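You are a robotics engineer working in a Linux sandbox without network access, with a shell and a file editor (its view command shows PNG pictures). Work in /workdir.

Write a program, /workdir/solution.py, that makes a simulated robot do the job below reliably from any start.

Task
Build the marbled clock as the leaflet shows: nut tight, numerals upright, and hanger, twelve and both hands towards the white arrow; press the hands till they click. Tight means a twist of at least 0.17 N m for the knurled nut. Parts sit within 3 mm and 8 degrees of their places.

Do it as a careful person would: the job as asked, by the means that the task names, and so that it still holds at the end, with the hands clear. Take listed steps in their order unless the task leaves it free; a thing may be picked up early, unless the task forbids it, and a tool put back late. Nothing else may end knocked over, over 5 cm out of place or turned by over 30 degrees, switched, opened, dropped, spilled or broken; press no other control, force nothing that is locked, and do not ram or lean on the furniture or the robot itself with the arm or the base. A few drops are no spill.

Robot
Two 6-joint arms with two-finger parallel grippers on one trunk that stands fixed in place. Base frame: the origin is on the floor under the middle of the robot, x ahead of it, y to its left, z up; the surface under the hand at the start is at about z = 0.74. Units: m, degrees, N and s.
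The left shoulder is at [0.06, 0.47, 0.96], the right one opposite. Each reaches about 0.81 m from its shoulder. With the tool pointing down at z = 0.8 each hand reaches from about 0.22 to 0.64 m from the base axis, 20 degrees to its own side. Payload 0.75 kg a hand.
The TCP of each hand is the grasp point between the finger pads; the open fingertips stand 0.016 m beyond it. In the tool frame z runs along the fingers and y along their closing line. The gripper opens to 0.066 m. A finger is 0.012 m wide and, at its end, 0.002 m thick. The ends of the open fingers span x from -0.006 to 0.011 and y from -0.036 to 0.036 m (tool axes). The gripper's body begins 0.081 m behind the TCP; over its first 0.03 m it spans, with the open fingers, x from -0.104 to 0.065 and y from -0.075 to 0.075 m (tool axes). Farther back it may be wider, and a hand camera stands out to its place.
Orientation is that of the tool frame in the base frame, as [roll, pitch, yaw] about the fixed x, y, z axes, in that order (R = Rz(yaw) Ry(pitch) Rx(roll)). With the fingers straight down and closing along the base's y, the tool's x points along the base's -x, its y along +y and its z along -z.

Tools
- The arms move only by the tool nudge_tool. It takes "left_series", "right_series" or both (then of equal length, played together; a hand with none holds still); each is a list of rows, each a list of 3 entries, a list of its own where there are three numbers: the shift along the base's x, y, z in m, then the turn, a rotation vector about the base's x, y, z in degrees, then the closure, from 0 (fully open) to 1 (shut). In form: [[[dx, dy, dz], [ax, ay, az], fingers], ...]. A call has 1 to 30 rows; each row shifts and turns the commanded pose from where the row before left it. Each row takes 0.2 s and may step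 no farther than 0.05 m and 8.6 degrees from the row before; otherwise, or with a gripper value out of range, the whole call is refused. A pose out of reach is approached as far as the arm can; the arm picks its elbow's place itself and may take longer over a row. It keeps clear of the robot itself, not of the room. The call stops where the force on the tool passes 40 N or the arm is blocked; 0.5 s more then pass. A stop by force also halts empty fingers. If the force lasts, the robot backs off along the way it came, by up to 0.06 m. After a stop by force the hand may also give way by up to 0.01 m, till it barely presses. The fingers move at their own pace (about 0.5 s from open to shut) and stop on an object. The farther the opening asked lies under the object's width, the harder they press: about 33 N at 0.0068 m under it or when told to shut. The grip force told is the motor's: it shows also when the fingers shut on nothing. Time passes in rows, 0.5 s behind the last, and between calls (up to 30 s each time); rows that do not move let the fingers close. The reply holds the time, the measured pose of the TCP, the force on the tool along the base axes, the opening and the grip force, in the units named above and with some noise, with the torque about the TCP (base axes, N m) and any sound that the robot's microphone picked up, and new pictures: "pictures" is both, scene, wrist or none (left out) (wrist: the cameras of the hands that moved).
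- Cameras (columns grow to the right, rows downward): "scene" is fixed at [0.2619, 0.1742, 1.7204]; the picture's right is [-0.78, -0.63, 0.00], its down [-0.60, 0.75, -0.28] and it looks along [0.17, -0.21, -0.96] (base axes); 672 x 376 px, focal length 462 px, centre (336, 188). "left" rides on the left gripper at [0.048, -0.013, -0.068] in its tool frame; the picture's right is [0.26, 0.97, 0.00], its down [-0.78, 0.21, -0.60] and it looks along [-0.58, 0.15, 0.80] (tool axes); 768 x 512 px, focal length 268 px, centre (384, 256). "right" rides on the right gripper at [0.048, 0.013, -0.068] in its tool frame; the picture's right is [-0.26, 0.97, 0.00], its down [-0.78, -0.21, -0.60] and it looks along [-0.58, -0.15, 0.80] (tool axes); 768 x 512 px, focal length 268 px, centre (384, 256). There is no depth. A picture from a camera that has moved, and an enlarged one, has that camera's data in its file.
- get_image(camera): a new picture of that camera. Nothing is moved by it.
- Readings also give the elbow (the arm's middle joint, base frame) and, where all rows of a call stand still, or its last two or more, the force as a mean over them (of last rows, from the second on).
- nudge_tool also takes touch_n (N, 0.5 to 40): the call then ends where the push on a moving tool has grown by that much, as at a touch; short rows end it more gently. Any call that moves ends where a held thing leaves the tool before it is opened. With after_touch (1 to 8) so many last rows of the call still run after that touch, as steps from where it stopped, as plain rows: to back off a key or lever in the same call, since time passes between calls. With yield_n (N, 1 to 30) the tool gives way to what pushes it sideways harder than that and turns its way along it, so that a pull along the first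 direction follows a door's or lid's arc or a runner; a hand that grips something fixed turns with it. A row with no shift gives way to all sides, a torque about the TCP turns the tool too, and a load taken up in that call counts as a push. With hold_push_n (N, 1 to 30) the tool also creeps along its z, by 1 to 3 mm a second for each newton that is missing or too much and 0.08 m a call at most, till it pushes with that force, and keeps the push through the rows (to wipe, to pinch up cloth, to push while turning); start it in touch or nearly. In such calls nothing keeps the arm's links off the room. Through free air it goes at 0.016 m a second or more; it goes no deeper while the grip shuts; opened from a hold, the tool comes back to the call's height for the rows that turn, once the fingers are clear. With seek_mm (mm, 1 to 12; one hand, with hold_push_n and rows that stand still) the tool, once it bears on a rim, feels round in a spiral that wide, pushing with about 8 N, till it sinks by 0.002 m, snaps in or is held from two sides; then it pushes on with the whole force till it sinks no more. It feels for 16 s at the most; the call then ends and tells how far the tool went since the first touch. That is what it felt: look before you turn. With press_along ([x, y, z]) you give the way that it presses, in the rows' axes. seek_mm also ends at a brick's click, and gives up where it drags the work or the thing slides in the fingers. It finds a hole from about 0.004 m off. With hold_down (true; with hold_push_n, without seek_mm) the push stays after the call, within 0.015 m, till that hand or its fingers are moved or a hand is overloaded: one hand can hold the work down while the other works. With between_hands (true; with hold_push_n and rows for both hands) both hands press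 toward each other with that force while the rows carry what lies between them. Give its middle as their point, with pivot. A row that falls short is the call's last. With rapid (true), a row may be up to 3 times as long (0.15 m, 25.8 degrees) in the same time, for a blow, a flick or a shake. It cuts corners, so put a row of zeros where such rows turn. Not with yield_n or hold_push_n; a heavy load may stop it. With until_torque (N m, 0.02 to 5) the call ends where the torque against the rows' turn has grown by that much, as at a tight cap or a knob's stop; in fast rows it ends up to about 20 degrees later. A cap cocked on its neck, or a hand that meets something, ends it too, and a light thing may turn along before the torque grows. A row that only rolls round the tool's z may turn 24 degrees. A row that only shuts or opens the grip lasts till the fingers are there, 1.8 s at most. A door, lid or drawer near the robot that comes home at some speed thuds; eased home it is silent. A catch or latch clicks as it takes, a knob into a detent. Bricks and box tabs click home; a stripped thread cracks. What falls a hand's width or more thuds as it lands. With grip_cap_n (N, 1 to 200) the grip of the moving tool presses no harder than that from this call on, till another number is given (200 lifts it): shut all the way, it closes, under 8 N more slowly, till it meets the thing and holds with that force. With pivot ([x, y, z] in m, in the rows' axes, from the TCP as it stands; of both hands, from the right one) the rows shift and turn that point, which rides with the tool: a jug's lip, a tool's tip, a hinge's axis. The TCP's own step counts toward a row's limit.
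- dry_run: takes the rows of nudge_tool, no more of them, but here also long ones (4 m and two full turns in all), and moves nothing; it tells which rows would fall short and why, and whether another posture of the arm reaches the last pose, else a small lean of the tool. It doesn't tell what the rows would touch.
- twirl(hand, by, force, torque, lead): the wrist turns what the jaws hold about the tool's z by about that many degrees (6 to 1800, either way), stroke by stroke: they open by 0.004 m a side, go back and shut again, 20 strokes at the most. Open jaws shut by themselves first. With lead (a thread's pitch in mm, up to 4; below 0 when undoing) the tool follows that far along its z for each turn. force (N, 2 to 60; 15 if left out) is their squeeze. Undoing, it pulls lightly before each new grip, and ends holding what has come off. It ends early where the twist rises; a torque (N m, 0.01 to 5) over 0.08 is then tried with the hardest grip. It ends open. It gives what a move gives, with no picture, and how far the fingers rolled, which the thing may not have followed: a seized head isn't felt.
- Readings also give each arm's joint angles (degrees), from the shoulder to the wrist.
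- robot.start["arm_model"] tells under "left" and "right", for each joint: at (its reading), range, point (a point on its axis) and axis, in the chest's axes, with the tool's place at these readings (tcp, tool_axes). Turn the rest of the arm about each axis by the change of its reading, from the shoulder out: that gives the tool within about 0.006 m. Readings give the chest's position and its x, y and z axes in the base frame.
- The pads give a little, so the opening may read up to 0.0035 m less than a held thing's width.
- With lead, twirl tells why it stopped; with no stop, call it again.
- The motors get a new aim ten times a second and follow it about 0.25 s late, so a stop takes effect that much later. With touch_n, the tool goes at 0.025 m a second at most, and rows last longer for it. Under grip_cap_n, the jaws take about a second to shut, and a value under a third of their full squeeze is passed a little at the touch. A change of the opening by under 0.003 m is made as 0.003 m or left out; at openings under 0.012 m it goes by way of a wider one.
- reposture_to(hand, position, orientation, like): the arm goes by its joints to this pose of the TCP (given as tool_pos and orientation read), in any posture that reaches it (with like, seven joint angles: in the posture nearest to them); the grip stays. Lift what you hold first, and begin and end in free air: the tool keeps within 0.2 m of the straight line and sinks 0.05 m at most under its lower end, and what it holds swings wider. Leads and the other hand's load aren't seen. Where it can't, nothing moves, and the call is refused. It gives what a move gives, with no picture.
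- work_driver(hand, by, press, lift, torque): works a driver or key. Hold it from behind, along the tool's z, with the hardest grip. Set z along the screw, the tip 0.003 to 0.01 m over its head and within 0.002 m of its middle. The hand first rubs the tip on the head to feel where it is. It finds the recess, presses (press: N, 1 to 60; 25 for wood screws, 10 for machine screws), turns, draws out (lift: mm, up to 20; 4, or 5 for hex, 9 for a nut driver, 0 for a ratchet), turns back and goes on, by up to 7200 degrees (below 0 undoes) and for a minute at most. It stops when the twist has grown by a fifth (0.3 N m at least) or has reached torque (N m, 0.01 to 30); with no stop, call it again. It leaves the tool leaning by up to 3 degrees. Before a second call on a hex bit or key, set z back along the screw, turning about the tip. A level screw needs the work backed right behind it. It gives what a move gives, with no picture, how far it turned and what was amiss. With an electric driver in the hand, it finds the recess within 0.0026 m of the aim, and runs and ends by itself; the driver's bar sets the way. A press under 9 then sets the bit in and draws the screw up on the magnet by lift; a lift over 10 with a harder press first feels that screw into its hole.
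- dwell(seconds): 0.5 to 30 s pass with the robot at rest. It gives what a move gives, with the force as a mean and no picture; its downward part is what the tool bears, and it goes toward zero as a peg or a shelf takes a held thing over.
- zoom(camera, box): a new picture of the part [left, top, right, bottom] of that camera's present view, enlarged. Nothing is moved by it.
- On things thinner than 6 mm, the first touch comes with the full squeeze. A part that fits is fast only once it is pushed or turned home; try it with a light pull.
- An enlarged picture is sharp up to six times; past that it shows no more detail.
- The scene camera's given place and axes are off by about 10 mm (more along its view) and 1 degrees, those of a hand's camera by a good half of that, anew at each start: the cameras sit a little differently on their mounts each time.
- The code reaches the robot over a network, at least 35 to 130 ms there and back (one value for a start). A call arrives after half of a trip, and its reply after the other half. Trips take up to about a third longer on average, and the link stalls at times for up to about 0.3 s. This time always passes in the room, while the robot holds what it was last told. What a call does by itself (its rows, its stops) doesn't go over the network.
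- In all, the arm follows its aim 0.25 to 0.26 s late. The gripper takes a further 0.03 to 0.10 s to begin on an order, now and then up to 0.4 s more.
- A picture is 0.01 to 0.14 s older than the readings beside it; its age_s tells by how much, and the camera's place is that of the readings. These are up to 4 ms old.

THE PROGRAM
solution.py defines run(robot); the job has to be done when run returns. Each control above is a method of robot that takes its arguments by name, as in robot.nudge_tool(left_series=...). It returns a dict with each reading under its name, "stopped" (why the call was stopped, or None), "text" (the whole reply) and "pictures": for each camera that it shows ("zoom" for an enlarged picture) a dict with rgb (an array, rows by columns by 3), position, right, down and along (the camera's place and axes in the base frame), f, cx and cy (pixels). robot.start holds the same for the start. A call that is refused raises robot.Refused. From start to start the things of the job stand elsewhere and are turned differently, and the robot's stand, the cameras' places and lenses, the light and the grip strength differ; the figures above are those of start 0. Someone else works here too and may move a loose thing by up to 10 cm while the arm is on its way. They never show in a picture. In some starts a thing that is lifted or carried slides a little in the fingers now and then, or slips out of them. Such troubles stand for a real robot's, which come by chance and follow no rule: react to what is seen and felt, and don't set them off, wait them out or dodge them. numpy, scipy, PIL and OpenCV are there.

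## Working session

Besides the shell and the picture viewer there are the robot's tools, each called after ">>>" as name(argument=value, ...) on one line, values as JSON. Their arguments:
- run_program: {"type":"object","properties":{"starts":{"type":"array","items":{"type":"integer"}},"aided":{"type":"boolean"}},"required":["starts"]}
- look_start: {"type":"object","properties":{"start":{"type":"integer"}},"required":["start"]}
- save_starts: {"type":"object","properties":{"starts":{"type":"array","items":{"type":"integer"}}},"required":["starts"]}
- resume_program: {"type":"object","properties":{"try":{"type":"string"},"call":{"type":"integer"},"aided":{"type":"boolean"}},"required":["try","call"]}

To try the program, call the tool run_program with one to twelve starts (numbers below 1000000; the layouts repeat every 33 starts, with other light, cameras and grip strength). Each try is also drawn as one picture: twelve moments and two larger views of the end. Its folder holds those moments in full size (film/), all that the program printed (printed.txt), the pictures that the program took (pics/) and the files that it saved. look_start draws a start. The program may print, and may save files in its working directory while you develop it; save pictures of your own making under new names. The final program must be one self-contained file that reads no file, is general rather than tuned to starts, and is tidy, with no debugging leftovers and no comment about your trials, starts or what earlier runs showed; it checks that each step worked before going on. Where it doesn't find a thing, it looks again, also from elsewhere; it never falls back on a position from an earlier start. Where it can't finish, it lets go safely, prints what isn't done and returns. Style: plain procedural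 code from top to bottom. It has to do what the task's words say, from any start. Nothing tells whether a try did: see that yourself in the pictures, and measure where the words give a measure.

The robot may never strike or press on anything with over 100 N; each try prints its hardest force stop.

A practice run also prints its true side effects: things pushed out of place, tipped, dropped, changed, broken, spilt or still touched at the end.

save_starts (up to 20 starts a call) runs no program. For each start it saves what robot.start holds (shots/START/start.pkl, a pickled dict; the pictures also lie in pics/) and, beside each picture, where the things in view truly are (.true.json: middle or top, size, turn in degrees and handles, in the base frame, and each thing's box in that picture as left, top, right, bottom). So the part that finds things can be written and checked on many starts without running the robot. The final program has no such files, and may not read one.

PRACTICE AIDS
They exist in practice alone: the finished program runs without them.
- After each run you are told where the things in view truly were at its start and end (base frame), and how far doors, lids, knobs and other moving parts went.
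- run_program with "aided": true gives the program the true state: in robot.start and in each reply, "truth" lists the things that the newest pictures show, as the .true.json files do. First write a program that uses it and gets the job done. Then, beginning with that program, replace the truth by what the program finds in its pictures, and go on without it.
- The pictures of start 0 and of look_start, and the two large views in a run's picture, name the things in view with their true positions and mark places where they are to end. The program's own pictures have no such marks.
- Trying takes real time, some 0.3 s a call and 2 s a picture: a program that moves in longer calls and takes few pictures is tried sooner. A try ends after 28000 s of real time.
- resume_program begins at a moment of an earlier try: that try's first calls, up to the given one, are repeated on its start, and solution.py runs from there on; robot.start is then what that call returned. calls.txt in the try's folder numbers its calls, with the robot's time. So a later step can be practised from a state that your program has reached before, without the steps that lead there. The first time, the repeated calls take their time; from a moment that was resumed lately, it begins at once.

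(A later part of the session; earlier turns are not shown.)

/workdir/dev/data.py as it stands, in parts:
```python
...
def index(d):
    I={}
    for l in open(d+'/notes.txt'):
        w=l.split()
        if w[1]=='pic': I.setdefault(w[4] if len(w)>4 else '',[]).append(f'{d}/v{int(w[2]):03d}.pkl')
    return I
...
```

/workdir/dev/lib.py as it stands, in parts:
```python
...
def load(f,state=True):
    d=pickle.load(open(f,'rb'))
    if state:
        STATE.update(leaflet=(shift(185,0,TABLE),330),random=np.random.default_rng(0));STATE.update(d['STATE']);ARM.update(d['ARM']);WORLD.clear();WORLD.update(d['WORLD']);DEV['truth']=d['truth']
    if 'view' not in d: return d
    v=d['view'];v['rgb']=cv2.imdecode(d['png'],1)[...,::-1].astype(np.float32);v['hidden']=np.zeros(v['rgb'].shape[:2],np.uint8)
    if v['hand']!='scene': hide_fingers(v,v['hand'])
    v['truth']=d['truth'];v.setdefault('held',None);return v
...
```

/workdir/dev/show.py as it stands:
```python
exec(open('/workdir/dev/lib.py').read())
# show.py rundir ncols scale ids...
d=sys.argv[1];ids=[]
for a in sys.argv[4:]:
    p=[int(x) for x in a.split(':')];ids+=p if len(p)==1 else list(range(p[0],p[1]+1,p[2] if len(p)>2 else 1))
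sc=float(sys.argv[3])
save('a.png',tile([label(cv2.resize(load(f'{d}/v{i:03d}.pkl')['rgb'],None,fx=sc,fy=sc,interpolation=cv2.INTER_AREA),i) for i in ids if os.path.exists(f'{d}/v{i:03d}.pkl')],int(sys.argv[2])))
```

>>> run_program(starts=[9,31,8,21,11,13,14,16,17,26,0,27], aided=true)

```text
start 9: the program crashed; ended at 1434 s after 1084 calls; force stops 0; side effects: none; picture: runs/043_start9/film.png
truly, at the start (base frame, m): clock hanger middle [0.555, -0.085, 0.761], turned -90.0 degrees; rubber washer middle [0.555, -0.15, 0.761], turned 90.0 degrees; marbled clock face middle [0.45, 0.255, 0.786], turned -65.0 degrees; numeral twelve peg middle [0.536, 0.159, 0.76], turned 123.0 degrees; numeral three peg middle [0.649, 0.069, 0.748], turned 177.0 degrees; numeral six peg middle [0.397, -0.086, 0.76], turned 81.0 degrees; numeral nine peg middle [0.3, -0.189, 0.76], turned -57.0 degrees; knurled nut middle [0.616, -0.032, 0.752], turned -33.0 degrees; hour hand middle [0.31, -0.003, 0.756], turned 92.0 degrees; minute hand middle [0.543, 0.017, 0.757], turned -133.0 degrees; clock movement middle [0.45, 0.05, 0.78], turned -90.0 degrees; green lesson board middle [0.45, 0.05, 0.761], turned -90.0 degrees; thin pin middle [0.336, 0.435, 0.774], turned 90.0 degrees; thick pin middle [0.374, 0.435, 0.774], turned 90.0 degrees; thick pin middle [0.415, 0.436, 0.774], turned 90.0 degrees; thin pin middle [0.416, 0.475, 0.774], turned 90.0 degrees
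truly, at the end (base frame, m): marbled clock face middle [0.45, 0.05, 0.778], turned -90.0 degrees; numeral twelve peg middle [0.512, 0.051, 0.783], turned -90.0 degrees; numeral three peg middle [0.45, -0.011, 0.783], turned -90.0 degrees; numeral six peg middle [0.388, 0.05, 0.783], turned -90.0 degrees; numeral nine peg middle [0.45, 0.112, 0.783], turned -90.0 degrees; knurled nut middle [0.449, 0.051, 0.786], turned -144.0 degrees; hour hand middle [0.461, 0.051, 0.797], turned -89.0 degrees; minute hand middle [0.469, 0.045, 0.809], turned -104.0 degrees; green lesson board middle [0.45, 0.05, 0.761], turned -90.0 degrees; leaflet middle [0.765, 0.016, 0.873], turned -85.0 degrees; folded paint shirt middle [0.43, -0.385, 0.771], turned -89.0 degrees; folded paint shirt middle [0.44, -0.381, 0.75], turned -91.0 degrees; thick pin middle [0.415, 0.436, 0.774], turned 90.0 degrees; thick pin middle [0.374, 0.435, 0.774], turned 90.0 degrees; clamp knob middle [0.535, 0.455, 0.749], turned 90.0 degrees; thin pin middle [0.336, 0.435, 0.774], turned 90.0 degrees
Traceback (most recent call last):
  File "solution.py", line 2186, in run
    while to_do and fit(to_do[0]):
                    ~~~^^^^^^^^^^
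  File "solution.py", line 2163, in fit
    return bring(name) and (name != 'nut' or screw_nut_down())
           ~~~~~^^^^^^
  File "solution.py", line 2124, in bring
    place = reseat(name, attempt / 3) if on_shaft(name) and not aside else move(name, aside, attempt / 3)
            ~~~~~~^^^^^^^^^^^^^^^^^^^
  File "solution.py", line 1941, in reseat
    hand, G = first_grasp(name, *grasps(name), room_for(name), doubt)
              ~~~~~~~~~~~^^^^^^^^^^^^^^^^^^^^^^^^^^^^^^^^^^^^^^^^^^^^
  File "solution.py", line 1584, in first_grasp
    note('plan', name, list(SIDE)[k], 'total', total[k, j], 'rest', rest[k, j], 'lean', 90 - slope((WORLD[name] @ G[j])[:3, 0]), 'G', untwist(G[j])[:3], G[j][:3, 1])  #DEV
                                                                    ~~~~^^^^^^
IndexError: too many indices for array: array is 1-dimensional, but 2 were indexed

start 31: the program ran to its end; ended at 1299 s after 1051 calls; force stops 0; side effects: none; picture: runs/043_start31/film.png
truly, at the start (base frame, m): clock hanger middle [0.505, -0.135, 0.761], turned -90.0 degrees; rubber washer middle [0.505, -0.2, 0.761], turned 90.0 degrees; marbled clock face middle [0.4, 0.205, 0.786], turned -65.0 degrees; numeral twelve peg middle [0.552, -0.187, 0.76], turned -27.0 degrees; numeral three peg middle [0.279, -0.083, 0.76], turned -54.0 degrees; numeral six peg middle [0.551, -0.041, 0.76], turned 46.0 degrees; numeral nine peg middle [0.349, 0.108, 0.76], turned -134.0 degrees; knurled nut middle [0.572, -0.122, 0.752], turned -98.0 degrees; hour hand middle [0.503, 0.069, 0.756], turned -78.0 degrees; minute hand middle [0.301, -0.023, 0.757], turned 75.0 degrees; clock movement middle [0.4, 0.0, 0.78], turned -90.0 degrees; green lesson board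 middle [0.4, 0.0, 0.761], turned -90.0 degrees; folded paint shirt middle [0.38, -0.435, 0.771], turned -89.0 degrees; folded paint shirt middle [0.39, -0.431, 0.75], turned -91.0 degrees; thin pin middle [0.286, 0.385, 0.774], turned 90.0 degrees; thick pin middle [0.324, 0.385, 0.774], turned 90.0 degrees
truly, at the end (base frame, m): marbled clock face middle [0.4, 0.0, 0.778], turned -92.0 degrees; numeral twelve peg middle [0.462, -0.002, 0.783], turned -93.0 degrees; numeral three peg middle [0.397, -0.062, 0.783], turned -92.0 degrees; numeral six peg middle [0.338, 0.003, 0.783], turned -93.0 degrees; numeral nine peg middle [0.402, 0.062, 0.783], turned -92.0 degrees; knurled nut middle [0.4, 0.0, 0.786], turned -39.0 degrees; hour hand middle [0.412, 0.0, 0.797], turned -91.0 degrees; minute hand middle [0.421, 0.0, 0.808], turned -92.0 degrees; folded paint shirt middle [0.38, -0.435, 0.771], turned -89.0 degrees; thick pin middle [0.324, 0.385, 0.774], turned 90.0 degrees; thin pin middle [0.286, 0.385, 0.774], turned 90.0 degrees; folded paint shirt middle [0.39, -0.431, 0.75], turned -91.0 degrees; pin block middle [0.345, 0.405, 0.753], turned -90.0 degrees; yellow paint shirt middle [0.699, -0.458, 0.776], its own corners (two of the hem, then the upper outer ends) [[0.695, -0.379, 0.745], [0.703, -0.451, 0.745], [0.601, -0.507, 0.745], [0.776, -0.403, 0.745]], the middle of its top edge [0.676, -0.542, 0.749], 21% lying open; shirt basket middle [0.69, -0.455, 0.782], turned 180.0 degrees
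The clock is built.

start 8: the program ran to its end; ended at 1215 s after 931 calls; force stops 0; side effects: none; picture: runs/043_start8/film.png
truly, at the start (base frame, m): clock hanger middle [0.505, 0.015, 0.761], turned -90.0 degrees; rubber washer middle [0.505, -0.05, 0.761], turned 90.0 degrees; marbled clock face middle [0.4, 0.355, 0.786], turned -65.0 degrees; numeral twelve peg middle [0.268, 0.144, 0.76], turned 139.0 degrees; numeral three peg middle [0.32, 0.124, 0.76], turned 9.0 degrees; numeral six peg middle [0.492, 0.145, 0.76], turned 146.0 degrees; numeral nine peg middle [0.396, 0.227, 0.76], turned -108.0 degrees; knurled nut middle [0.308, -0.06, 0.756], turned 17.0 degrees; hour hand middle [0.29, 0.295, 0.756], turned -23.0 degrees; minute hand middle [0.56, -0.001, 0.757], turned 179.0 degrees; thin pin middle [0.286, 0.535, 0.774], turned 90.0 degrees; thick pin middle [0.324, 0.535, 0.774], turned 90.0 degrees; thick pin middle [0.365, 0.536, 0.774], turned 90.0 degrees; thin pin middle [0.366, 0.575, 0.774], turned 90.0 degrees; thick pin middle [0.285, 0.574, 0.774], turned 90.0 degrees; thin pin middle [0.405, 0.576, 0.774], turned 90.0 degrees
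truly, at the end (base frame, m): marbled clock face middle [0.401, 0.15, 0.778], turned -91.0 degrees; numeral twelve peg middle [0.462, 0.149, 0.783], turned -91.0 degrees; numeral three peg middle [0.399, 0.088, 0.783], turned -91.0 degrees; numeral six peg middle [0.339, 0.151, 0.783], turned -91.0 degrees; numeral nine peg middle [0.402, 0.212, 0.783], turned -91.0 degrees; knurled nut middle [0.4, 0.15, 0.786], turned 97.0 degrees; hour hand middle [0.412, 0.149, 0.797], turned -91.0 degrees; minute hand middle [0.421, 0.15, 0.808], turned -90.0 degrees; thick pin middle [0.365, 0.536, 0.774], turned 90.0 degrees; thick pin middle [0.324, 0.535, 0.774], turned 90.0 degrees; pin block middle [0.345, 0.555, 0.753], turned -90.0 degrees; clamp knob middle [0.485, 0.555, 0.749], turned 90.0 degrees; folded paint shirt middle [0.38, -0.285, 0.771], turned -89.0 degrees; folded paint shirt middle [0.39, -0.281, 0.75], turned -91.0 degrees; comb bar middle [0.475, 0.83, 0.826], turned -90.0 degrees; cork strip middle [0.358, 0.83, 0.754], turned -90.0 degrees
The clock is built.

start 21: the program ran to its end; ended at 1501 s after 1253 calls; force stops 0; side effects: none; picture: runs/043_start21/film.png
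truly, at the start (base frame, m): clock hanger middle [0.555, 0.015, 0.761], turned -90.0 degrees; rubber washer middle [0.555, -0.05, 0.761], turned 90.0 degrees; marbled clock face middle [0.45, 0.355, 0.786], turned -65.0 degrees; numeral twelve peg middle [0.36, -0.068, 0.76], turned 108.0 degrees; numeral three peg middle [0.36, 0.21, 0.76], turned -67.0 degrees; numeral six peg middle [0.319, 0.002, 0.76], turned 143.0 degrees; numeral nine peg middle [0.519, 0.266, 0.76], turned -95.0 degrees; knurled nut middle [0.556, 0.064, 0.756], turned -126.0 degrees; hour hand middle [0.417, -0.076, 0.756], turned -170.0 degrees; minute hand middle [0.333, 0.277, 0.757], turned 8.0 degrees; clock movement middle [0.45, 0.15, 0.78], turned -90.0 degrees; green lesson board middle [0.45, 0.15, 0.761], turned -90.0 degrees; thin pin middle [0.336, 0.535, 0.774], turned 90.0 degrees; folded paint shirt middle [0.43, -0.285, 0.771], turned -89.0 degrees; thick pin middle [0.374, 0.536, 0.774], turned 90.0 degrees; thick pin middle [0.415, 0.536, 0.774], turned 90.0 degrees
truly, at the end (base frame, m): marbled clock face middle [0.453, 0.15, 0.778], turned -91.0 degrees; numeral twelve peg middle [0.515, 0.15, 0.783], turned -91.0 degrees; numeral three peg middle [0.453, 0.089, 0.783], turned -91.0 degrees; numeral six peg middle [0.391, 0.151, 0.783], turned -89.0 degrees; numeral nine peg middle [0.454, 0.212, 0.783], turned -91.0 degrees; knurled nut middle [0.453, 0.15, 0.786], turned -136.0 degrees; hour hand middle [0.465, 0.15, 0.797], turned -89.0 degrees; minute hand middle [0.474, 0.15, 0.808], turned -91.0 degrees; thin pin middle [0.336, 0.535, 0.774], turned 90.0 degrees; thick pin middle [0.374, 0.536, 0.774], turned 90.0 degrees; thick pin middle [0.415,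 0.536, 0.774], turned 90.0 degrees; thin pin middle [0.455, 0.576, 0.774], turned 90.0 degrees; pin block middle [0.395, 0.555, 0.753], turned -90.0 degrees; clamp knob middle [0.535, 0.555, 0.749], turned 90.0 degrees; folded paint shirt middle [0.43, -0.285, 0.771], turned -89.0 degrees; folded paint shirt middle [0.44, -0.28, 0.75], turned -91.0 degrees
The clock is built.

start 11: the program ran to its end; ended at 1342 s after 997 calls; force stops 0; side effects: none; picture: runs/043_start11/film.png
truly, at the start (base frame, m): clock hanger middle [0.505, -0.135, 0.761], turned -90.0 degrees; rubber washer middle [0.505, -0.2, 0.761], turned 90.0 degrees; marbled clock face middle [0.4, 0.205, 0.786], turned -65.0 degrees; numeral twelve peg middle [0.274, -0.021, 0.76], turned -101.0 degrees; numeral three peg middle [0.46, -0.278, 0.762], turned 87.0 degrees; numeral six peg middle [0.276, -0.172, 0.76], turned -176.0 degrees; numeral nine peg middle [0.419, -0.081, 0.76], turned 34.0 degrees; knurled nut middle [0.515, 0.013, 0.756], turned 160.0 degrees; hour hand middle [0.321, -0.284, 0.756], turned 109.0 degrees; minute hand middle [0.325, -0.086, 0.757], turned 45.0 degrees; clock movement middle [0.4, 0.0, 0.78], turned -90.0 degrees; green lesson board middle [0.4, 0.0, 0.761], turned -90.0 degrees; thick pin middle [0.324, 0.385, 0.774], turned 90.0 degrees; thin pin middle [0.286, 0.385, 0.774], turned 90.0 degrees; thick pin middle [0.365, 0.386, 0.774], turned 90.0 degrees; thin pin middle [0.366, 0.425, 0.774], turned 90.0 degrees
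truly, at the end (base frame, m): marbled clock face middle [0.4, -0.002, 0.778], turned -91.0 degrees; numeral twelve peg middle [0.462, -0.003, 0.783], turned -91.0 degrees; numeral three peg middle [0.399, -0.064, 0.783], turned -90.0 degrees; numeral six peg middle [0.339, -0.001, 0.783], turned -91.0 degrees; numeral nine peg middle [0.401, 0.06, 0.783], turned -92.0 degrees; knurled nut middle [0.4, -0.001, 0.786], turned 133.0 degrees; hour hand middle [0.412, -0.002, 0.797], turned -92.0 degrees; minute hand middle [0.421, -0.002, 0.808], turned -92.0 degrees; thin pin middle [0.405, 0.426, 0.774], turned 90.0 degrees; thin pin middle [0.366, 0.425, 0.774], turned 90.0 degrees; folded paint shirt middle [0.38, -0.435, 0.771], turned -89.0 degrees; thick pin middle [0.365, 0.386, 0.774], turned 90.0 degrees; thick pin middle [0.285, 0.424, 0.774], turned 90.0 degrees; guide peg middle [0.324, 0.425, 0.765], turned 90.0 degrees; thick pin middle [0.324, 0.385, 0.774], turned 90.0 degrees; thin pin middle [0.286, 0.385, 0.774], turned 90.0 degrees
The clock is built.

start 13: the program ran to its end; ended at 776 s after 525 calls; force stops 0; side effects: none; picture: runs/043_start13/film.png
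truly, at the start (base frame, m): clock hanger middle [0.505, -0.085, 0.761], turned -90.0 degrees; rubber washer middle [0.505, -0.15, 0.761], turned 90.0 degrees; marbled clock face middle [0.4, 0.255, 0.786], turned -65.0 degrees; numeral twelve peg middle [0.608, -0.221, 0.748], turned -150.0 degrees; numeral three peg middle [0.294, 0.077, 0.76], turned -19.0 degrees; numeral six peg middle [0.517, 0.021, 0.76], turned -52.0 degrees; numeral nine peg middle [0.424, 0.126, 0.76], turned 89.0 degrees; knurled nut middle [0.504, 0.084, 0.756], turned -84.0 degrees; hour hand middle [0.327, 0.011, 0.756], turned -174.0 degrees; minute hand middle [0.337, -0.106, 0.757], turned -167.0 degrees; clock movement middle [0.4, 0.05, 0.78], turned -90.0 degrees; green lesson board middle [0.4, 0.05, 0.761], turned -90.0 degrees; thick pin middle [0.324, 0.435, 0.774], turned 90.0 degrees; thin pin middle [0.286, 0.435, 0.774], turned 90.0 degrees; thick pin middle [0.365, 0.436, 0.774], turned 90.0 degrees; thin pin middle [0.366, 0.475, 0.774], turned 90.0 degrees
truly, at the end (base frame, m): marbled clock face middle [0.4, 0.049, 0.778], turned -90.0 degrees; numeral twelve peg middle [0.608, -0.221, 0.748], turned -150.0 degrees; numeral three peg middle [0.281, 0.094, 0.76], turned -90.0 degrees; numeral six peg middle [0.517, 0.021, 0.76], turned -52.0 degrees; numeral nine peg middle [0.28, 0.155, 0.76], turned -90.0 degrees; knurled nut middle [0.318, 0.044, 0.756], turned -126.0 degrees; hour hand middle [0.511, 0.206, 0.756], turned 135.0 degrees; minute hand middle [0.337, -0.106, 0.757], turned -167.0 degrees; thick pin middle [0.365, 0.436, 0.774], turned 90.0 degrees; thick pin middle [0.324, 0.435, 0.774], turned 90.0 degrees; pin block middle [0.345, 0.455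, 0.753], turned -90.0 degrees; folded paint shirt middle [0.38, -0.385, 0.771], turned -89.0 degrees; clamp knob middle [0.485, 0.455, 0.749], turned 90.0 degrees; folded paint shirt middle [0.39, -0.381, 0.75], turned -91.0 degrees; yellow paint shirt middle [0.699, -0.408, 0.776], its own corners (two of the hem, then the upper outer ends) [[0.695, -0.329, 0.745], [0.703, -0.401, 0.745], [0.601, -0.457, 0.745], [0.776, -0.353, 0.745]], the middle of its top edge [0.676, -0.492, 0.749], 21% lying open; shirt basket middle [0.69, -0.405, 0.782], turned 180.0 degrees
Not done: nut on and tight, numeral twelve in its socket, numeral three in its socket, numeral six in its socket, numeral nine in its socket, hour hand pressed on, minute hand pressed on.

start 14: the program ran to its end; ended at 1237 s after 942 calls; force stops 0; side effects: none; picture: runs/043_start14/film.png
truly, at the start (base frame, m): clock hanger middle [0.555, -0.085, 0.761], turned -90.0 degrees; rubber washer middle [0.555, -0.15, 0.761], turned 90.0 degrees; marbled clock face middle [0.45, 0.255, 0.786], turned -65.0 degrees; numeral twelve peg middle [0.444, -0.006, 0.76], turned -127.0 degrees; numeral three peg middle [0.422, -0.103, 0.76], turned -174.0 degrees; numeral six peg middle [0.302, -0.006, 0.76], turned -37.0 degrees; numeral nine peg middle [0.504, -0.19, 0.76], turned 176.0 degrees; knurled nut middle [0.626, -0.1, 0.744], turned -109.0 degrees; hour hand middle [0.394, -0.178, 0.756], turned -130.0 degrees; minute hand middle [0.317, 0.08, 0.757], turned 90.0 degrees; clock movement middle [0.45, 0.05, 0.78], turned -90.0 degrees; green lesson board middle [0.45, 0.05, 0.761], turned -90.0 degrees; folded paint shirt middle [0.43, -0.385, 0.771], turned -89.0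 degrees; folded paint shirt middle [0.44, -0.381, 0.75], turned -91.0 degrees; thin pin middle [0.336, 0.435, 0.774], turned 90.0 degrees
truly, at the end (base frame, m): marbled clock face middle [0.45, 0.049, 0.778], turned -89.0 degrees; numeral twelve peg middle [0.512, 0.05, 0.783], turned -89.0 degrees; numeral three peg middle [0.451, -0.012, 0.783], turned -90.0 degrees; numeral six peg middle [0.388, 0.049, 0.783], turned -89.0 degrees; numeral nine peg middle [0.449, 0.111, 0.783], turned -89.0 degrees; knurled nut middle [0.45, 0.05, 0.786], turned -45.0 degrees; hour hand middle [0.462, 0.05, 0.797], turned -90.0 degrees; minute hand middle [0.471, 0.05, 0.808], turned -89.0 degrees; thin pin middle [0.336, 0.435, 0.774], turned 90.0 degrees; thick pin middle [0.374, 0.435, 0.774], turned 90.0 degrees; pin block middle [0.395, 0.455, 0.753], turned -90.0 degrees; folded paint shirt middle [0.43, -0.385, 0.771], turned -89.0 degrees; folded paint shirt middle [0.44, -0.381, 0.75], turned -91.0 degrees; clamp knob middle [0.535, 0.455, 0.749], turned 90.0 degrees; comb handle middle [0.332, 0.73, 0.772], turned -90.0 degrees; batten rest middle [0.37, 0.73, 0.746], turned -90.0 degrees
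The clock is built.

start 16: the program ran to its end; ended at 1370 s after 1051 calls; force stops 0; side effects: none; picture: runs/043_start16/film.png
truly, at the start (base frame, m): clock hanger middle [0.505, -0.035, 0.761], turned -90.0 degrees; rubber washer middle [0.505, -0.1, 0.761], turned 90.0 degrees; marbled clock face middle [0.4, 0.305, 0.786], turned -65.0 degrees; numeral twelve peg middle [0.301, 0.082, 0.76], turned -5.0 degrees; numeral three peg middle [0.285, -0.125, 0.76], turned -47.0 degrees; numeral six peg middle [0.277, 0.014, 0.76], turned 133.0 degrees; numeral nine peg middle [0.569, -0.086, 0.748], turned -114.0 degrees; knurled nut middle [0.345, 0.012, 0.756], turned 160.0 degrees; hour hand middle [0.48, 0.197, 0.756], turned -38.0 degrees; minute hand middle [0.525, 0.103, 0.757], turned -126.0 degrees; clock movement middle [0.4, 0.1, 0.78], turned -90.0 degrees; green lesson board middle [0.4, 0.1, 0.761], turned -90.0 degrees; folded paint shirt middle [0.38, -0.335, 0.771], turned -89.0 degrees; folded paint shirt middle [0.39, -0.331, 0.75], turned -91.0 degrees; leaflet middle [0.696, 0.062, 0.873], turned -88.0 degrees; thin pin middle [0.286, 0.485, 0.774], turned 90.0 degrees
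truly, at the end (base frame, m): marbled clock face middle [0.4, 0.1, 0.778], turned -91.0 degrees; numeral twelve peg middle [0.462, 0.099, 0.783], turned -90.0 degrees; numeral three peg middle [0.399, 0.038, 0.783], turned -91.0 degrees; numeral six peg middle [0.338, 0.101, 0.783], turned -90.0 degrees; numeral nine peg middle [0.401, 0.161, 0.783], turned -91.0 degrees; knurled nut middle [0.401, 0.1, 0.786], turned 143.0 degrees; hour hand middle [0.413, 0.1, 0.797], turned -90.0 degrees; minute hand middle [0.422, 0.1, 0.808], turned -90.0 degrees; pin block middle [0.345, 0.505, 0.753], turned -90.0 degrees; folded paint shirt middle [0.38, -0.335, 0.771], turned -89.0 degrees; folded paint shirt middle [0.39, -0.331, 0.75], turned -91.0 degrees; yellow paint shirt middle [0.699, -0.358, 0.776], its own corners (two of the hem, then the upper outer ends) [[0.695, -0.279, 0.745], [0.703, -0.351, 0.745], [0.601, -0.407, 0.745], [0.776, -0.303, 0.745]], the middle of its top edge [0.676, -0.442, 0.749], 21% lying open; shirt basket middle [0.69, -0.355, 0.782], turned 180.0 degrees; leaflet middle [0.684, 0.78, 0.873], turned -90.0 degrees
The clock is built.

start 17: the program ran to its end; ended at 1307 s after 986 calls; force stops 0; side effects: none; picture: runs/043_start17/film.png
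truly, at the start (base frame, m): clock hanger middle [0.555, -0.085, 0.761], turned -90.0 degrees; rubber washer middle [0.555, -0.15, 0.761], turned 90.0 degrees; marbled clock face middle [0.45, 0.255, 0.786], turned -65.0 degrees; numeral twelve peg middle [0.355, -0.137, 0.76], turned 152.0 degrees; numeral three peg middle [0.385, 0.091, 0.76], turned -157.0 degrees; numeral six peg middle [0.624, -0.057, 0.748], turned -149.0 degrees; numeral nine peg middle [0.432, -0.192, 0.76], turned 132.0 degrees; knurled nut middle [0.606, -0.004, 0.756], turned 85.0 degrees; hour hand middle [0.385, 0.161, 0.756], turned 35.0 degrees; minute hand middle [0.364, 0.016, 0.757], turned 143.0 degrees; clock movement middle [0.45, 0.05, 0.78], turned -90.0 degrees; green lesson board middle [0.45, 0.05, 0.761], turned -90.0 degrees; thin pin middle [0.336, 0.435, 0.774], turned 90.0 degrees; thick pin middle [0.374, 0.436, 0.774], turned 90.0 degrees; thick pin middle [0.415, 0.436, 0.774], turned 90.0 degrees; folded paint shirt middle [0.43, -0.385, 0.771], turned -89.0 degrees
truly, at the end (base frame, m): marbled clock face middle [0.45, 0.049, 0.778], turned -91.0 degrees; numeral twelve peg middle [0.512, 0.049, 0.783], turned -91.0 degrees; numeral three peg middle [0.449, -0.013, 0.783], turned -91.0 degrees; numeral six peg middle [0.389, 0.05, 0.783], turned -91.0 degrees; numeral nine peg middle [0.451, 0.111, 0.783], turned -91.0 degrees; knurled nut middle [0.45, 0.05, 0.786], turned 126.0 degrees; hour hand middle [0.462, 0.05, 0.797], turned -90.0 degrees; minute hand middle [0.471, 0.05, 0.808], turned -90.0 degrees; pin block middle [0.395, 0.455, 0.753], turned -90.0 degrees; folded paint shirt middle [0.43, -0.385, 0.771], turned -89.0 degrees; folded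 paint shirt middle [0.44, -0.38, 0.75], turned -91.0 degrees; clamp knob middle [0.535, 0.455, 0.749], turned 90.0 degrees; comb bar middle [0.525, 0.73, 0.826], turned -90.0 degrees; comb handle middle [0.332, 0.73, 0.772], turned -90.0 degrees; cork strip middle [0.408, 0.73, 0.754], turned -90.0 degrees; batten rest middle [0.37, 0.73, 0.746], turned -90.0 degrees
The clock is built.

start 26: the program ran to its end; ended at 1774 s after 1324 calls; force stops 4, the hardest at 40 N; side effects: none; picture: runs/043_start26/film.png
truly, at the start (base frame, m): clock hanger middle [0.505, -0.035, 0.761], turned -90.0 degrees; rubber washer middle [0.505, -0.1, 0.761], turned 90.0 degrees; marbled clock face middle [0.4, 0.305, 0.786], turned -65.0 degrees; numeral twelve peg middle [0.368, -0.063, 0.76], turned 56.0 degrees; numeral three peg middle [0.32, -0.039, 0.76], turned -61.0 degrees; numeral six peg middle [0.481, 0.008, 0.76], turned -134.0 degrees; numeral nine peg middle [0.594, -0.053, 0.748], turned 41.0 degrees; knurled nut middle [0.356, -0.119, 0.756], turned 78.0 degrees; hour hand middle [0.307, 0.156, 0.756], turned 49.0 degrees; minute hand middle [0.276, 0.26, 0.757], turned -26.0 degrees; clock movement middle [0.4, 0.1, 0.78], turned -90.0 degrees; green lesson board middle [0.4, 0.1, 0.761], turned -90.0 degrees; thick pin middle [0.365, 0.486, 0.774], turned 90.0 degrees; thick pin middle [0.324, 0.485, 0.774], turned 90.0 degrees; thin pin middle [0.405, 0.526, 0.774], turned 90.0 degrees; thin pin middle [0.366, 0.525, 0.774], turned 90.0 degrees
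truly, at the end (base frame, m): marbled clock face middle [0.4, 0.1, 0.778], turned -90.0 degrees; numeral twelve peg middle [0.45, -0.028, 0.76], turned 45.0 degrees; numeral three peg middle [0.4, 0.038, 0.783], turned -90.0 degrees; numeral six peg middle [0.269, -0.053, 0.763], turned -155.0 degrees; numeral nine peg middle [0.399, 0.162, 0.783], turned -90.0 degrees; knurled nut middle [0.4, 0.1, 0.786], turned 86.0 degrees; hour hand middle [0.412, 0.1, 0.797], turned -90.0 degrees; minute hand middle [0.421, 0.1, 0.808], turned -91.0 degrees; thin pin middle [0.405, 0.526, 0.774], turned 90.0 degrees; thin pin middle [0.366, 0.525, 0.774], turned 90.0 degrees; thick pin middle [0.365, 0.486, 0.774], turned 90.0 degrees; thick pin middle [0.324, 0.485, 0.774], turned 90.0 degrees; thin pin middle [0.286, 0.485, 0.774], turned 90.0 degrees; thick pin middle [0.285, 0.524, 0.774], turned 90.0 degrees; guide peg middle [0.324, 0.525, 0.765], turned 90.0 degrees; pin block middle [0.345, 0.505, 0.753], turned -90.0 degrees
The clock is built.

start 0: the program ran to its end; ended at 1597 s after 1180 calls; force stops 0; side effects: none; picture: runs/043_start0/film.png
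truly, at the start (base frame, m): clock hanger middle [0.555, -0.185, 0.761], turned -90.0 degrees; rubber washer middle [0.555, -0.25, 0.761], turned 90.0 degrees; marbled clock face middle [0.45, 0.155, 0.786], turned -65.0 degrees; numeral twelve peg middle [0.531, -0.129, 0.76], turned 15.0 degrees; numeral three peg middle [0.606, -0.08, 0.76], turned -137.0 degrees; numeral six peg middle [0.366, -0.193, 0.76], turned 20.0 degrees; numeral nine peg middle [0.356, -0.129, 0.76], turned 64.0 degrees; knurled nut middle [0.454, -0.15, 0.756], turned -58.0 degrees; hour hand middle [0.307, -0.202, 0.756], turned -98.0 degrees; minute hand middle [0.543, -0.045, 0.757], turned 10.0 degrees; clock movement middle [0.45, -0.05, 0.78], turned -90.0 degrees; green lesson board middle [0.45, -0.05, 0.761], turned -90.0 degrees; thin pin middle [0.336, 0.335, 0.774], turned 90.0 degrees; thick pin middle [0.374, 0.335, 0.774], turned 90.0 degrees; thick pin middle [0.415, 0.336, 0.774], turned 90.0 degrees; folded paint shirt middle [0.43, -0.485, 0.771], turned -89.0 degrees
truly, at the end (base frame, m): marbled clock face middle [0.449, -0.051, 0.778], turned -90.0 degrees; numeral twelve peg middle [0.511, -0.051, 0.783], turned -90.0 degrees; numeral three peg middle [0.449, -0.113, 0.783], turned -90.0 degrees; numeral six peg middle [0.387, -0.051, 0.783], turned -90.0 degrees; numeral nine peg middle [0.449, 0.011, 0.783], turned -91.0 degrees; knurled nut middle [0.449, -0.051, 0.786], turned 73.0 degrees; hour hand middle [0.461, -0.051, 0.797], turned -91.0 degrees; minute hand middle [0.47, -0.051, 0.808], turned -91.0 degrees; folded paint shirt middle [0.43, -0.485, 0.771], turned -89.0 degrees; thin pin middle [0.416, 0.375, 0.774], turned 90.0 degrees;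 thin pin middle [0.455, 0.376, 0.774], turned 90.0 degrees; folded paint shirt middle [0.44, -0.481, 0.75], turned -91.0 degrees; guide peg middle [0.374, 0.375, 0.765], turned 90.0 degrees; thin pin middle [0.336, 0.335, 0.774], turned 90.0 degrees; thick pin middle [0.374, 0.335, 0.774], turned 90.0 degrees; thick pin middle [0.415, 0.336, 0.774], turned 90.0 degrees
The clock is built.

start 27: the program ran to its end; ended at 1333 s after 1050 calls; force stops 0; side effects: none; picture: runs/043_start27/film.png
truly, at the start (base frame, m): clock hanger middle [0.605, -0.035, 0.761], turned -90.0 degrees; rubber washer middle [0.605, -0.1, 0.761], turned 90.0 degrees; marbled clock face middle [0.5, 0.305, 0.786], turned -65.0 degrees; numeral twelve peg middle [0.444, 0.112, 0.76], turned -150.0 degrees; numeral three peg middle [0.431, 0.159, 0.76], turned -24.0 degrees; numeral six peg middle [0.553, -0.124, 0.76], turned -129.0 degrees; numeral nine peg middle [0.403, -0.14, 0.76], turned 44.0 degrees; knurled nut middle [0.448, -0.121, 0.756], turned 36.0 degrees; hour hand middle [0.369, 0.102, 0.756], turned 149.0 degrees; minute hand middle [0.471, 0.021, 0.757], turned 119.0 degrees; clock movement middle [0.5, 0.1, 0.78], turned -90.0 degrees; green lesson board middle [0.5, 0.1, 0.761], turned -90.0 degrees; thin pin middle [0.386, 0.485, 0.774], turned 90.0 degrees; thick pin middle [0.424, 0.485, 0.774], turned 90.0 degrees; folded paint shirt middle [0.48, -0.335, 0.771], turned -89.0 degrees; thick pin middle [0.465, 0.486, 0.774], turned 90.0 degrees
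truly, at the end (base frame, m): marbled clock face middle [0.5, 0.099, 0.778], turned -89.0 degrees; numeral twelve peg middle [0.562, 0.099, 0.783], turned -89.0 degrees; numeral three peg middle [0.5, 0.037, 0.783], turned -90.0 degrees; numeral six peg middle [0.438, 0.098, 0.783], turned -89.0 degrees; numeral nine peg middle [0.5, 0.161, 0.783], turned -89.0 degrees; knurled nut middle [0.5, 0.099, 0.786], turned 51.0 degrees; hour hand middle [0.512, 0.1, 0.797], turned -88.0 degrees; minute hand middle [0.521, 0.1, 0.808], turned -89.0 degrees; folded paint shirt middle [0.48, -0.335, 0.771], turned -89.0 degrees; folded paint shirt middle [0.49, -0.331, 0.75], turned -91.0 degrees
The clock is built.
```

```bash
cd /workdir; cat > dev/brief.py <<'E'
import glob,re,sys
for d in sorted(glob.glob('/workdir/runs/%s_*'%sys.argv[1]),key=lambda d:int(d.split('start')[1])):
    out=[];yaw='';n=0
    for l in open(d+'/notes.txt'):
        w=l.split()
        if len(w)<2: continue
        if w[1]=='picked': out.append('P' + ('!' if float(w[w.index('opening')+1])<4.5 else ''))
        if w[1]=='drag': out.append('D')
        if w[1]=='reseat': out.append('R')
        if w[1]=='HEARD': out.append('*' if w[-1]=='True' else '*z')
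        if w[1]=='again' and float(w[-1])+0.5*float(w[-2])<=0.6: out.append('?')
        if w[1]=='REPLY' and 'left the tool' in l: out.append('^')
        elif w[1]=='REPLY' and 'None' not in l[:30]: out.append('#')
        elif w[1]=='REPLY' and 'thud' in l: out.append('T')
        if w[1]=='pic' and w[-1].startswith('over_'): out.append('o')
        if w[1]=='lower':
            if out[-1].isdigit(): out[-1]=str(max(int(out[-1]),int(w[2])))
            else: out.append(w[2])
        if w[1]=='STEP':
            out.append(':'+w[2][:3]+(' ' if w[3]=='True' else 'FAIL '))
            y=re.findall(r"\('(hanger|face)', array\([^)]*\), ([-\d.]+)", l.replace('np.float64(',''))
            yaw='/'.join('%d'%float(v) for n,v in y[:2])
    print(d.split('start')[1], ''.join(out), yaw)
E
python3 dev/brief.py 043
```

```text
0 P^P!P!DP!DPPo2:han Po0:was PPPo0:fac Po1:nut Po3:twe Po5:thr Po1:six Po12:nin Po3*:hou Po1*:min  -178/0
8 Po1:han Po10:was PPPPo1:fac Po1:nut Po1:twe Po0:thr Po0:six Po1:nin Po0*:hou Po8*:min  -2/-1
9 Po0:han Po1:was ?PPo0:fac PPo0:nut Po0:twe PPPPo1:thr Po0:six Po3:nin Po1*:hou Po2 3/1
11 Po1:han Po1:was PPo1:fac Po2:nut Po1:twe PPPo1:thr Po0:six Po1:nin Po2*:hou Po9*0:min  0/-1
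13 Po1:han Po0:was PPPPPo0:fac ?:nutFAIL  -1/0
14 Po1:han Po0:was PPo1:fac Po15:nut Po1:twe Po1:thr Po1:six Po3:nin Po1*:hou Po2*:min  1/1
16 PPo1:han Po3:was PPPPo1:fac Po0:nut Po2:twe Po1:thr Po1:six PPo0:nin Po1*:hou Po0*:min  1/-1
17 Po1:han Po1:was PPPo1:fac Po0:nut Po0:twe Po1:thr Po0:six Po3:nin Po1*0:hou Po1*:min  -2/-1
21 Po1:han Po0:was PPo0:fac Po0^^^^^^^^:nut Po0Po0:twe Po1:thr Po2:six Po0:nin Po1*:hou Po1*:min  0/-1
26 PPo0:han Po1:was PPo1:fac ?Po1:nut Po0:twe Po0:thr Po1:six PPP####PPPo25Po0:nin Po7Po1*:hou Po2*:min  1/0
27 PPo1:han Po1:was PPPPo0:fac Po1:nut Po0:twe Po1:thr Po22Po1:six PPo1:nin Po0*:hou Po0*:min  2/1
31 Po1:han Po1:was PPo1:fac PPo1:nut Po0:twe Po0:thr PPo3:six Po1:nin Po0*:hou Po1*:min  -2/-2
```

```bash
cd /workdir; cat > dev/w.sh <<'E'
#!/bin/bash
# w.sh run t0 t1 [exclude] [width]
awk -v a=$2 -v b=$3 '$1>=a && $1<=b' /workdir/runs/$1/notes.txt | grep -vE " (calib|face|lower|cover${4:+|$4}) " | sed 's/array//g; s/np.float64//g; s/  */ /g; s/\[ /[/g; s/^ //' | awk '$2=="pic"{printf "(%s)",$3; next}{print}' | cut -c1-${5:-165}
E
chmod +x dev/w.sh; grep -n "STEP hanger" runs/043_start0/notes.txt | cut -c1-30; dev/w.sh 043_start0 170 520 | grep -vE "plan.*inf rest" | head -60
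```

```text
341: 616.0 STEP hanger True ('
(40)(41)(42)(43)175.4 search nut [4.44 -99.89 756.53] tilt 0.0 outline 0.99 share 0.49 gap 1.2 0.86 1.17
175.4 try minute [2.49 141.2 757. ] 1.19
(44)(45)(46)(47)180.9 search minute [4.9 138.94 795.75] tilt 0.0 outline 0.17 share 0.2 gap -3.14 0.17 0.25
180.9 try minute [-178.11 -63.03 747. ] 1.78
(48)(49)(50)(51)187.7 search minute [-186.79 -89.92 804.01] tilt 136.37 outline 0.17 share 0.02 gap 54.17 0.04 -1.45
187.7 try minute [-153.12 -153.07 757. ] 1.82
(52)(53)(54)(55)193.4 search minute [-154.41 -149.14 760.5 ] tilt 90.0 outline 0.12 share 0.12 gap 5.15 0.11 0.1
193.4 try minute [-9.5 263.08 757. ] 2.11
(56)(57)(58)(59)206.8 search minute [-34.08 257.35 774.09] tilt 0.01 outline 0.14 share 0.19 gap -21.66 0.24 -0.32
206.8 try hour [-156.27 -149.82 757. ] 0.87
(60)(61)(62)(63)215.1 search hour [-154.62 -150.25 756. ] tilt 0.01 outline 0.8 share 0.46 gap 2.58 0.93 1.08
(64)(65)(66)(67)(68)(69)(70)(71)(72)(73)(74)(75)290.1 try minute [-182.96 -5.07 747. ] 0.71
(76)(77)(78)(79)296.3 search minute [-210.62 25. 789.76] tilt 135.43 outline 0.02 share 0.05 gap 39.88 0.07 -1.07
296.3 try minute [98.35 -25.25 757. ] 1.0
(80)(81)(82)(83)308.4 search minute [97.19 -16.58 757.49] tilt 0.02 outline 0.98 share 0.62 gap 0.28 0.74 1.17
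308.4 CHECKPOINT found call 163
308.4 plan hanger right total 0.06 rest 0.03 lean 24.95 G [-0.82 0. 12.63] [-0. -1. 0.]
(84)(85)327.3 again hanger [-0.01 0.22 -0.18 -0.76 0.58 0.16] 0.87 0.98
336.6 picked hanger miss [-1.03 -0.43 -2.87] opening 24.8 q [35.38 42.62 84.88 -23.75 33.28 -126.83]
(86)339.6 held hanger [-0.01 0.09 0.39 -0.11 0.79 -0.41] outline 0.8 share 0.97 match 1.0 opening 24.8
339.6 targets hanger direct 0.04 staged 6.09 True
343.6 REPLY right stopped in row 13 (right hand): the held thing left the tool; the commanded pose is now the measured one ['stopped in row 13 (right hand): the held
(87)(88)(89)(90)354.4 check hanger [0.74 0.26 -0.02 -0. -0.01 -0.89] share 0.12 match 1.0 offsets [0. 0.]
(91)(92)(93)(94)359.7 search hanger [-15.65 14.55 755.49] tilt 0.0 outline 0.1 share 0.1 gap 0.0 0.22 0.21
(95)(96)364.9 try hanger [108.28 21.36 757. ] 1.11
(97)(98)(99)(100)369.9 search hanger [97.05 15.91 753. ] tilt 0.01 outline 0.88 share 0.68 gap 1.22 0.77 1.16
369.9 plan hanger right total 11.96 rest 8.7 lean 20.0 G [13.28 3.19 13.75] [-0.45 0.89 -0. ]
(101)(102)390.3 again hanger [0.58 -0.38 0.2 0.66 0.23 0.38] 0.88 0.99
399.8 picked hanger miss [-1.38 -0.46 -3.48] opening 0.0 q [39.84 59.12 51.32 8.36 47.87 160.62]
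(103)(104)(105)(106)409.4 search hanger [94.09 16.62 752.94] tilt 0.01 outline 0.91 share 0.79 gap -0.26 0.77 1.25
409.4 plan hanger right total 10.93 rest 8.1 lean 25.0 G [14.31 2.79 13.33] [-0.36 0.93 -0. ]
(107)(108)414.3 again hanger [0.45 -0.4 -0.97 0.78 -0.78 0.4 ] 0.98 0.99
420.9 picked hanger miss [-1.85 -1.08 -4.59] opening 0.0 q [38.53 57.11 56.47 16.46 43.21 143.9 ]
(109)(110)(111)(112)430.1 search hanger [95.14 16.35 752.95] tilt 0.0 outline 0.92 share 0.52 gap 2.54 0.81 1.13
430.1 plan drag hanger right 1.57 1.0 [7.65 18.48 0. ] 60.0 35
(113)(114)434.9 again hanger [0.42 -0.81 -0.55 0.77 0.27 0.19] 1.0 0.99
441.7 drag hanger [7.65 18.48 0. ] height 2.1 [-9.4 -6.8 8.4]
(115)(116)(117)(118)450.1 search hanger [94.8 22.48 752.94] tilt 0.0 outline 0.99 share 0.63 gap 0.29 0.82 1.22
450.1 plan hanger right total 13.11 rest 8.31 lean -25.0 G [8.48 0. 15.59] [0. -1. 0.]
(119)(120)458.2 again hanger [-0.07 -0.31 0.16 -0.02 0.09 0.06] 1.0 0.87
466.7 picked hanger miss [-2.65 -1.39 -4.63] opening 0.0 q [40.94 56.95 56.64 6.77 39.2 -11.52]
(121)(122)(123)(124)482.5 search hanger [94.91 21.38 752.93] tilt 0.01 outline 1.0 share 0.71 gap 0.13 0.7 1.21
482.5 plan drag hanger right 0.76 0.03 [0. 45. 0.] 60.0 35
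(125)(126)501.9 again hanger [0.17 -0.16 -0.43 1.28 0.25 0.06] 1.0 0.99
509.0 drag hanger [0. 45. 0.] height 2.35 [-11.2 -5.9 8. ]
(127)(128)(129)(130)518.9 search hanger [92.56 31.71 752.94] tilt 0.0 outline 1.0 share 0.69 gap -0.75 0.68 1.19
518.9 plan hanger right total 10.24 rest 6.08 lean 25.0 G [14.82 -0. 12.63] [0. 1. 0.]
```

```bash
cd /workdir; dev/w.sh 043_start0 519 617 xx 260| grep -vE "plan.*inf rest" | head -20; python3 - <<'E'
import pickle
for n in (86,92,100,146):
    d=pickle.load(open('/workdir/runs/043_start0/v%03d.pkl'%n,'rb')); print(n,d['truth'].get('clock hanger'))
E
python3 dev/show.py runs/043_start0 3 0.45 84 86 100 102 120 147
```

```text
(131)(132)523.2 again hanger [0.82 -0.3 -0.68 1.29 -0.63 0.11] 1.0 0.99
528.7 picked hanger miss [-0.46 -1.38 -4.04] opening 24.8 q [40.47 57.79 55.68 11.92 41.01 154.55]
(133)531.6 held hanger [0.85 -0.27 0.19 -0.04 -0.32 0.63] outline 0.98 share 1.0 match 1.0 opening 24.8
531.6 targets hanger direct inf staged 6.09 True
(134)(135)546.3 held hanger [-0.08 0.01 -0.18 -0.33 -0.66 -0.19] outline 0.93 share 0.95 match 1.0 opening 24.8
(136)(137)(138)(139)558.4 search hanger [-119.62 -254.26 752.94] tilt 0.0 outline 1.0 share 0.61 gap 0.99 0.7 1.15
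558.4 plan hanger right total 1.27 rest 0.03 lean 25.0 G [-0.82 0. 12.63] [-0. -1. 0.]
(140)(141)568.6 again hanger [-0.55 -0.37 -0.59 -1.93 0.08 0. ] 1.0 1.0
575.7 picked hanger miss [-0.27 -0.98 -3.79] opening 24.8 q [16.19 18.91 138.31 65.63 25.38 46.84]
(142)578.6 held hanger [-0.15 0.21 0.98 -0.54 2.59 -1.64] outline 0.99 share 0.95 match 1.0 opening 24.8
578.6 targets hanger direct 0.07 staged 6.13 True
(143)(144)591.6 held hanger [-0.06 -0.13 0.05 -0.36 1.53 1.26] outline 0.7 share 1.0 match 1.0 opening 24.8
(145)606.8 held hanger [0.02 0.02 0.5 -0.18 2.79 -0.02] outline 0.7 share 0.96 match 1.0 opening 24.8
606.8 point -0.32 [-1.39 -0.08 772.82] 3.46
(146)(147)(148)(149)616.0 check hanger [-0.81 1.39 0.76 0.17 0.22 0.6 ] share 0.53 match 1.0 offsets [0. 0.]
616.0 STEP hanger True ('movement', ([-1., 1., 780.]), 0.0, 0) ('hanger', ([26.99, 2.49, 770. ]), -178.0, 180) ('face', ([0., 205., 786.]), 25.0, 0) ('hanger', ([26.99, 2.49, 770. ]), -178.0, 180)
616.0 CHECKPOINT hanger call 388
616.0 plan washer right total 0.06 rest 0.03 lean 15.01 G [-6.13 -1.08 13.34] [0.17 -0.98 0. ]
86 {'name': 'clock hanger', 'centre': [0.554, -0.186, 0.791], 'size': [0.026, 0.054, 0.002], 'yaw': -90.0, 'tilt': 0, 'foot_top_z': [0.79, 0.792]}
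92 {'name': 'clock hanger', 'centre': [0.534, -0.04, 0.754], 'size': [0.026, 0.054, 0.002], 'yaw': -62.0, 'tilt': 177, 'foot_top_z': [0.752, 0.756]}
100 {'name': 'clock hanger', 'centre': [0.534, -0.04, 0.754], 'size': [0.026, 0.054, 0.002], 'yaw': -62.0, 'tilt': 177, 'foot_top_z': [0.752, 0.756]}
146 {'name': 'clock hanger', 'centre': [0.463, -0.048, 0.77], 'size': [0.026, 0.054, 0.002], 'yaw': 92.0, 'tilt': 180, 'foot_top_z': [0.769, 0.771]}
```

View /workdir/pics/a.png

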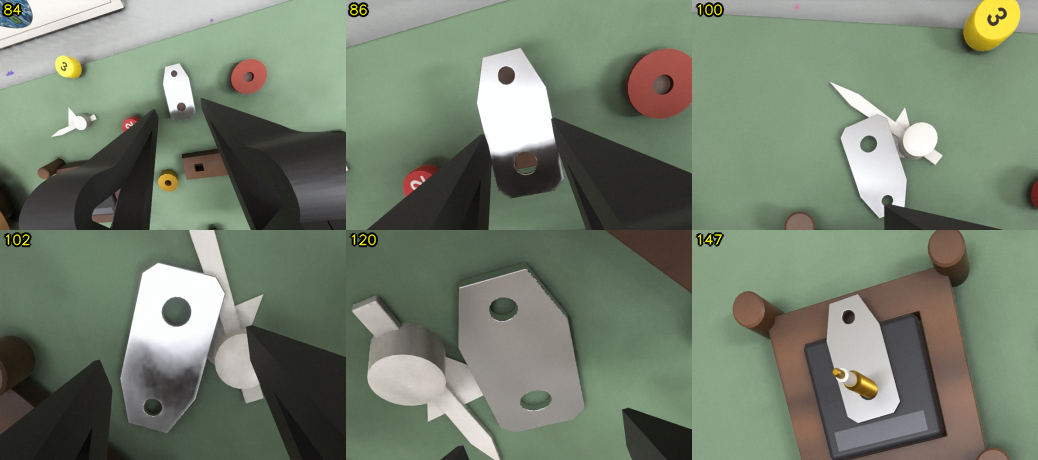

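```bash
cd /workdir; grep "STEP face" runs/043_start13/notes.txt | cut -c1-20; dev/w.sh 043_start13 585 800 | head -32; python3 dev/show.py runs/043_start13 3 0.45 $(grep " pic " runs/043_start13/notes.txt | awk '$1>590' | awk 'NR==1||NR==3||NR==7||NR==8||NR==9||NR==12{print $3}')
```

```text
 493.9 STEP face Tru
(151)(152)586.7 search nut [-82.44 -5.56 757.2 ] tilt 0.0 outline 0.75 share 0.7 gap -29.31 0.73 0.27
(153)(154)(155)(156)(157)(158)(159)(160)(161)(162)(163)(164)673.0 try nut [-119.59 106.74 757. ] 0.86
(165)(166)(167)(168)678.7 search nut [-119.12 105.86 761.71] tilt 27.18 outline 0.52 share 0.3 gap -3.76 0.27 0.5
678.7 try nut [-122.47 39.49 757. ] 0.9
(169)(170)(171)(172)684.6 search nut [-117.82 44.72 761.25] tilt 24.53 outline 0.51 share 0.29 gap -2.89 0.3 0.52
684.6 try nut [-91.26 -5.52 757. ] 1.85
(173)(174)(175)(176)690.8 search nut [-82.78 -5.47 757.52] tilt 0.01 outline 0.81 share 0.73 gap -28.98 0.75 0.33
690.8 try nut [-91.55 -3.75 786. ] 2.2
(177)(178)(179)(180)696.2 search nut [-82.64 -5.42 757.45] tilt 0.01 outline 0.8 share 0.74 gap -29.05 0.76 0.34
(181)(182)(183)(184)(185)(186)(187)(188)(189)748.0 try nut [-122.21 48.07 757. ] 0.92
(190)(191)(192)(193)753.5 search nut [-117.74 42.81 761.09] tilt 24.08 outline 0.53 share 0.31 gap -3.85 0.28 0.52
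753.5 try nut [-118.9 105.87 757. ] 1.02
(194)(195)(196)(197)759.1 search nut [-118.81 104.36 761.45] tilt 25.63 outline 0.52 share 0.3 gap -3.71 0.31 0.51
759.1 try nut [-90.03 -5.43 757. ] 1.36
(198)(199)(200)(201)764.9 search nut [-82.63 -5.42 757.44] tilt 0.01 outline 0.76 share 0.73 gap -29.06 0.75 0.3
764.9 try nut [-91.81 5.16 786. ] 2.04
(202)(203)(204)(205)769.9 search nut [-82.46 -5.34 757.49] tilt 0.0 outline 0.76 share 0.7 gap -29.02 0.74 0.29
769.9 STEP nut False ('movement', ([0., -1., 780.]), 0.0, 0) ('hanger', ([0. , -0.76, 770. ]), -1.0, 0) ('face', ([0., -1., 778.]), 0.0, 0) ('nut', ([-82., -6., 756.
```

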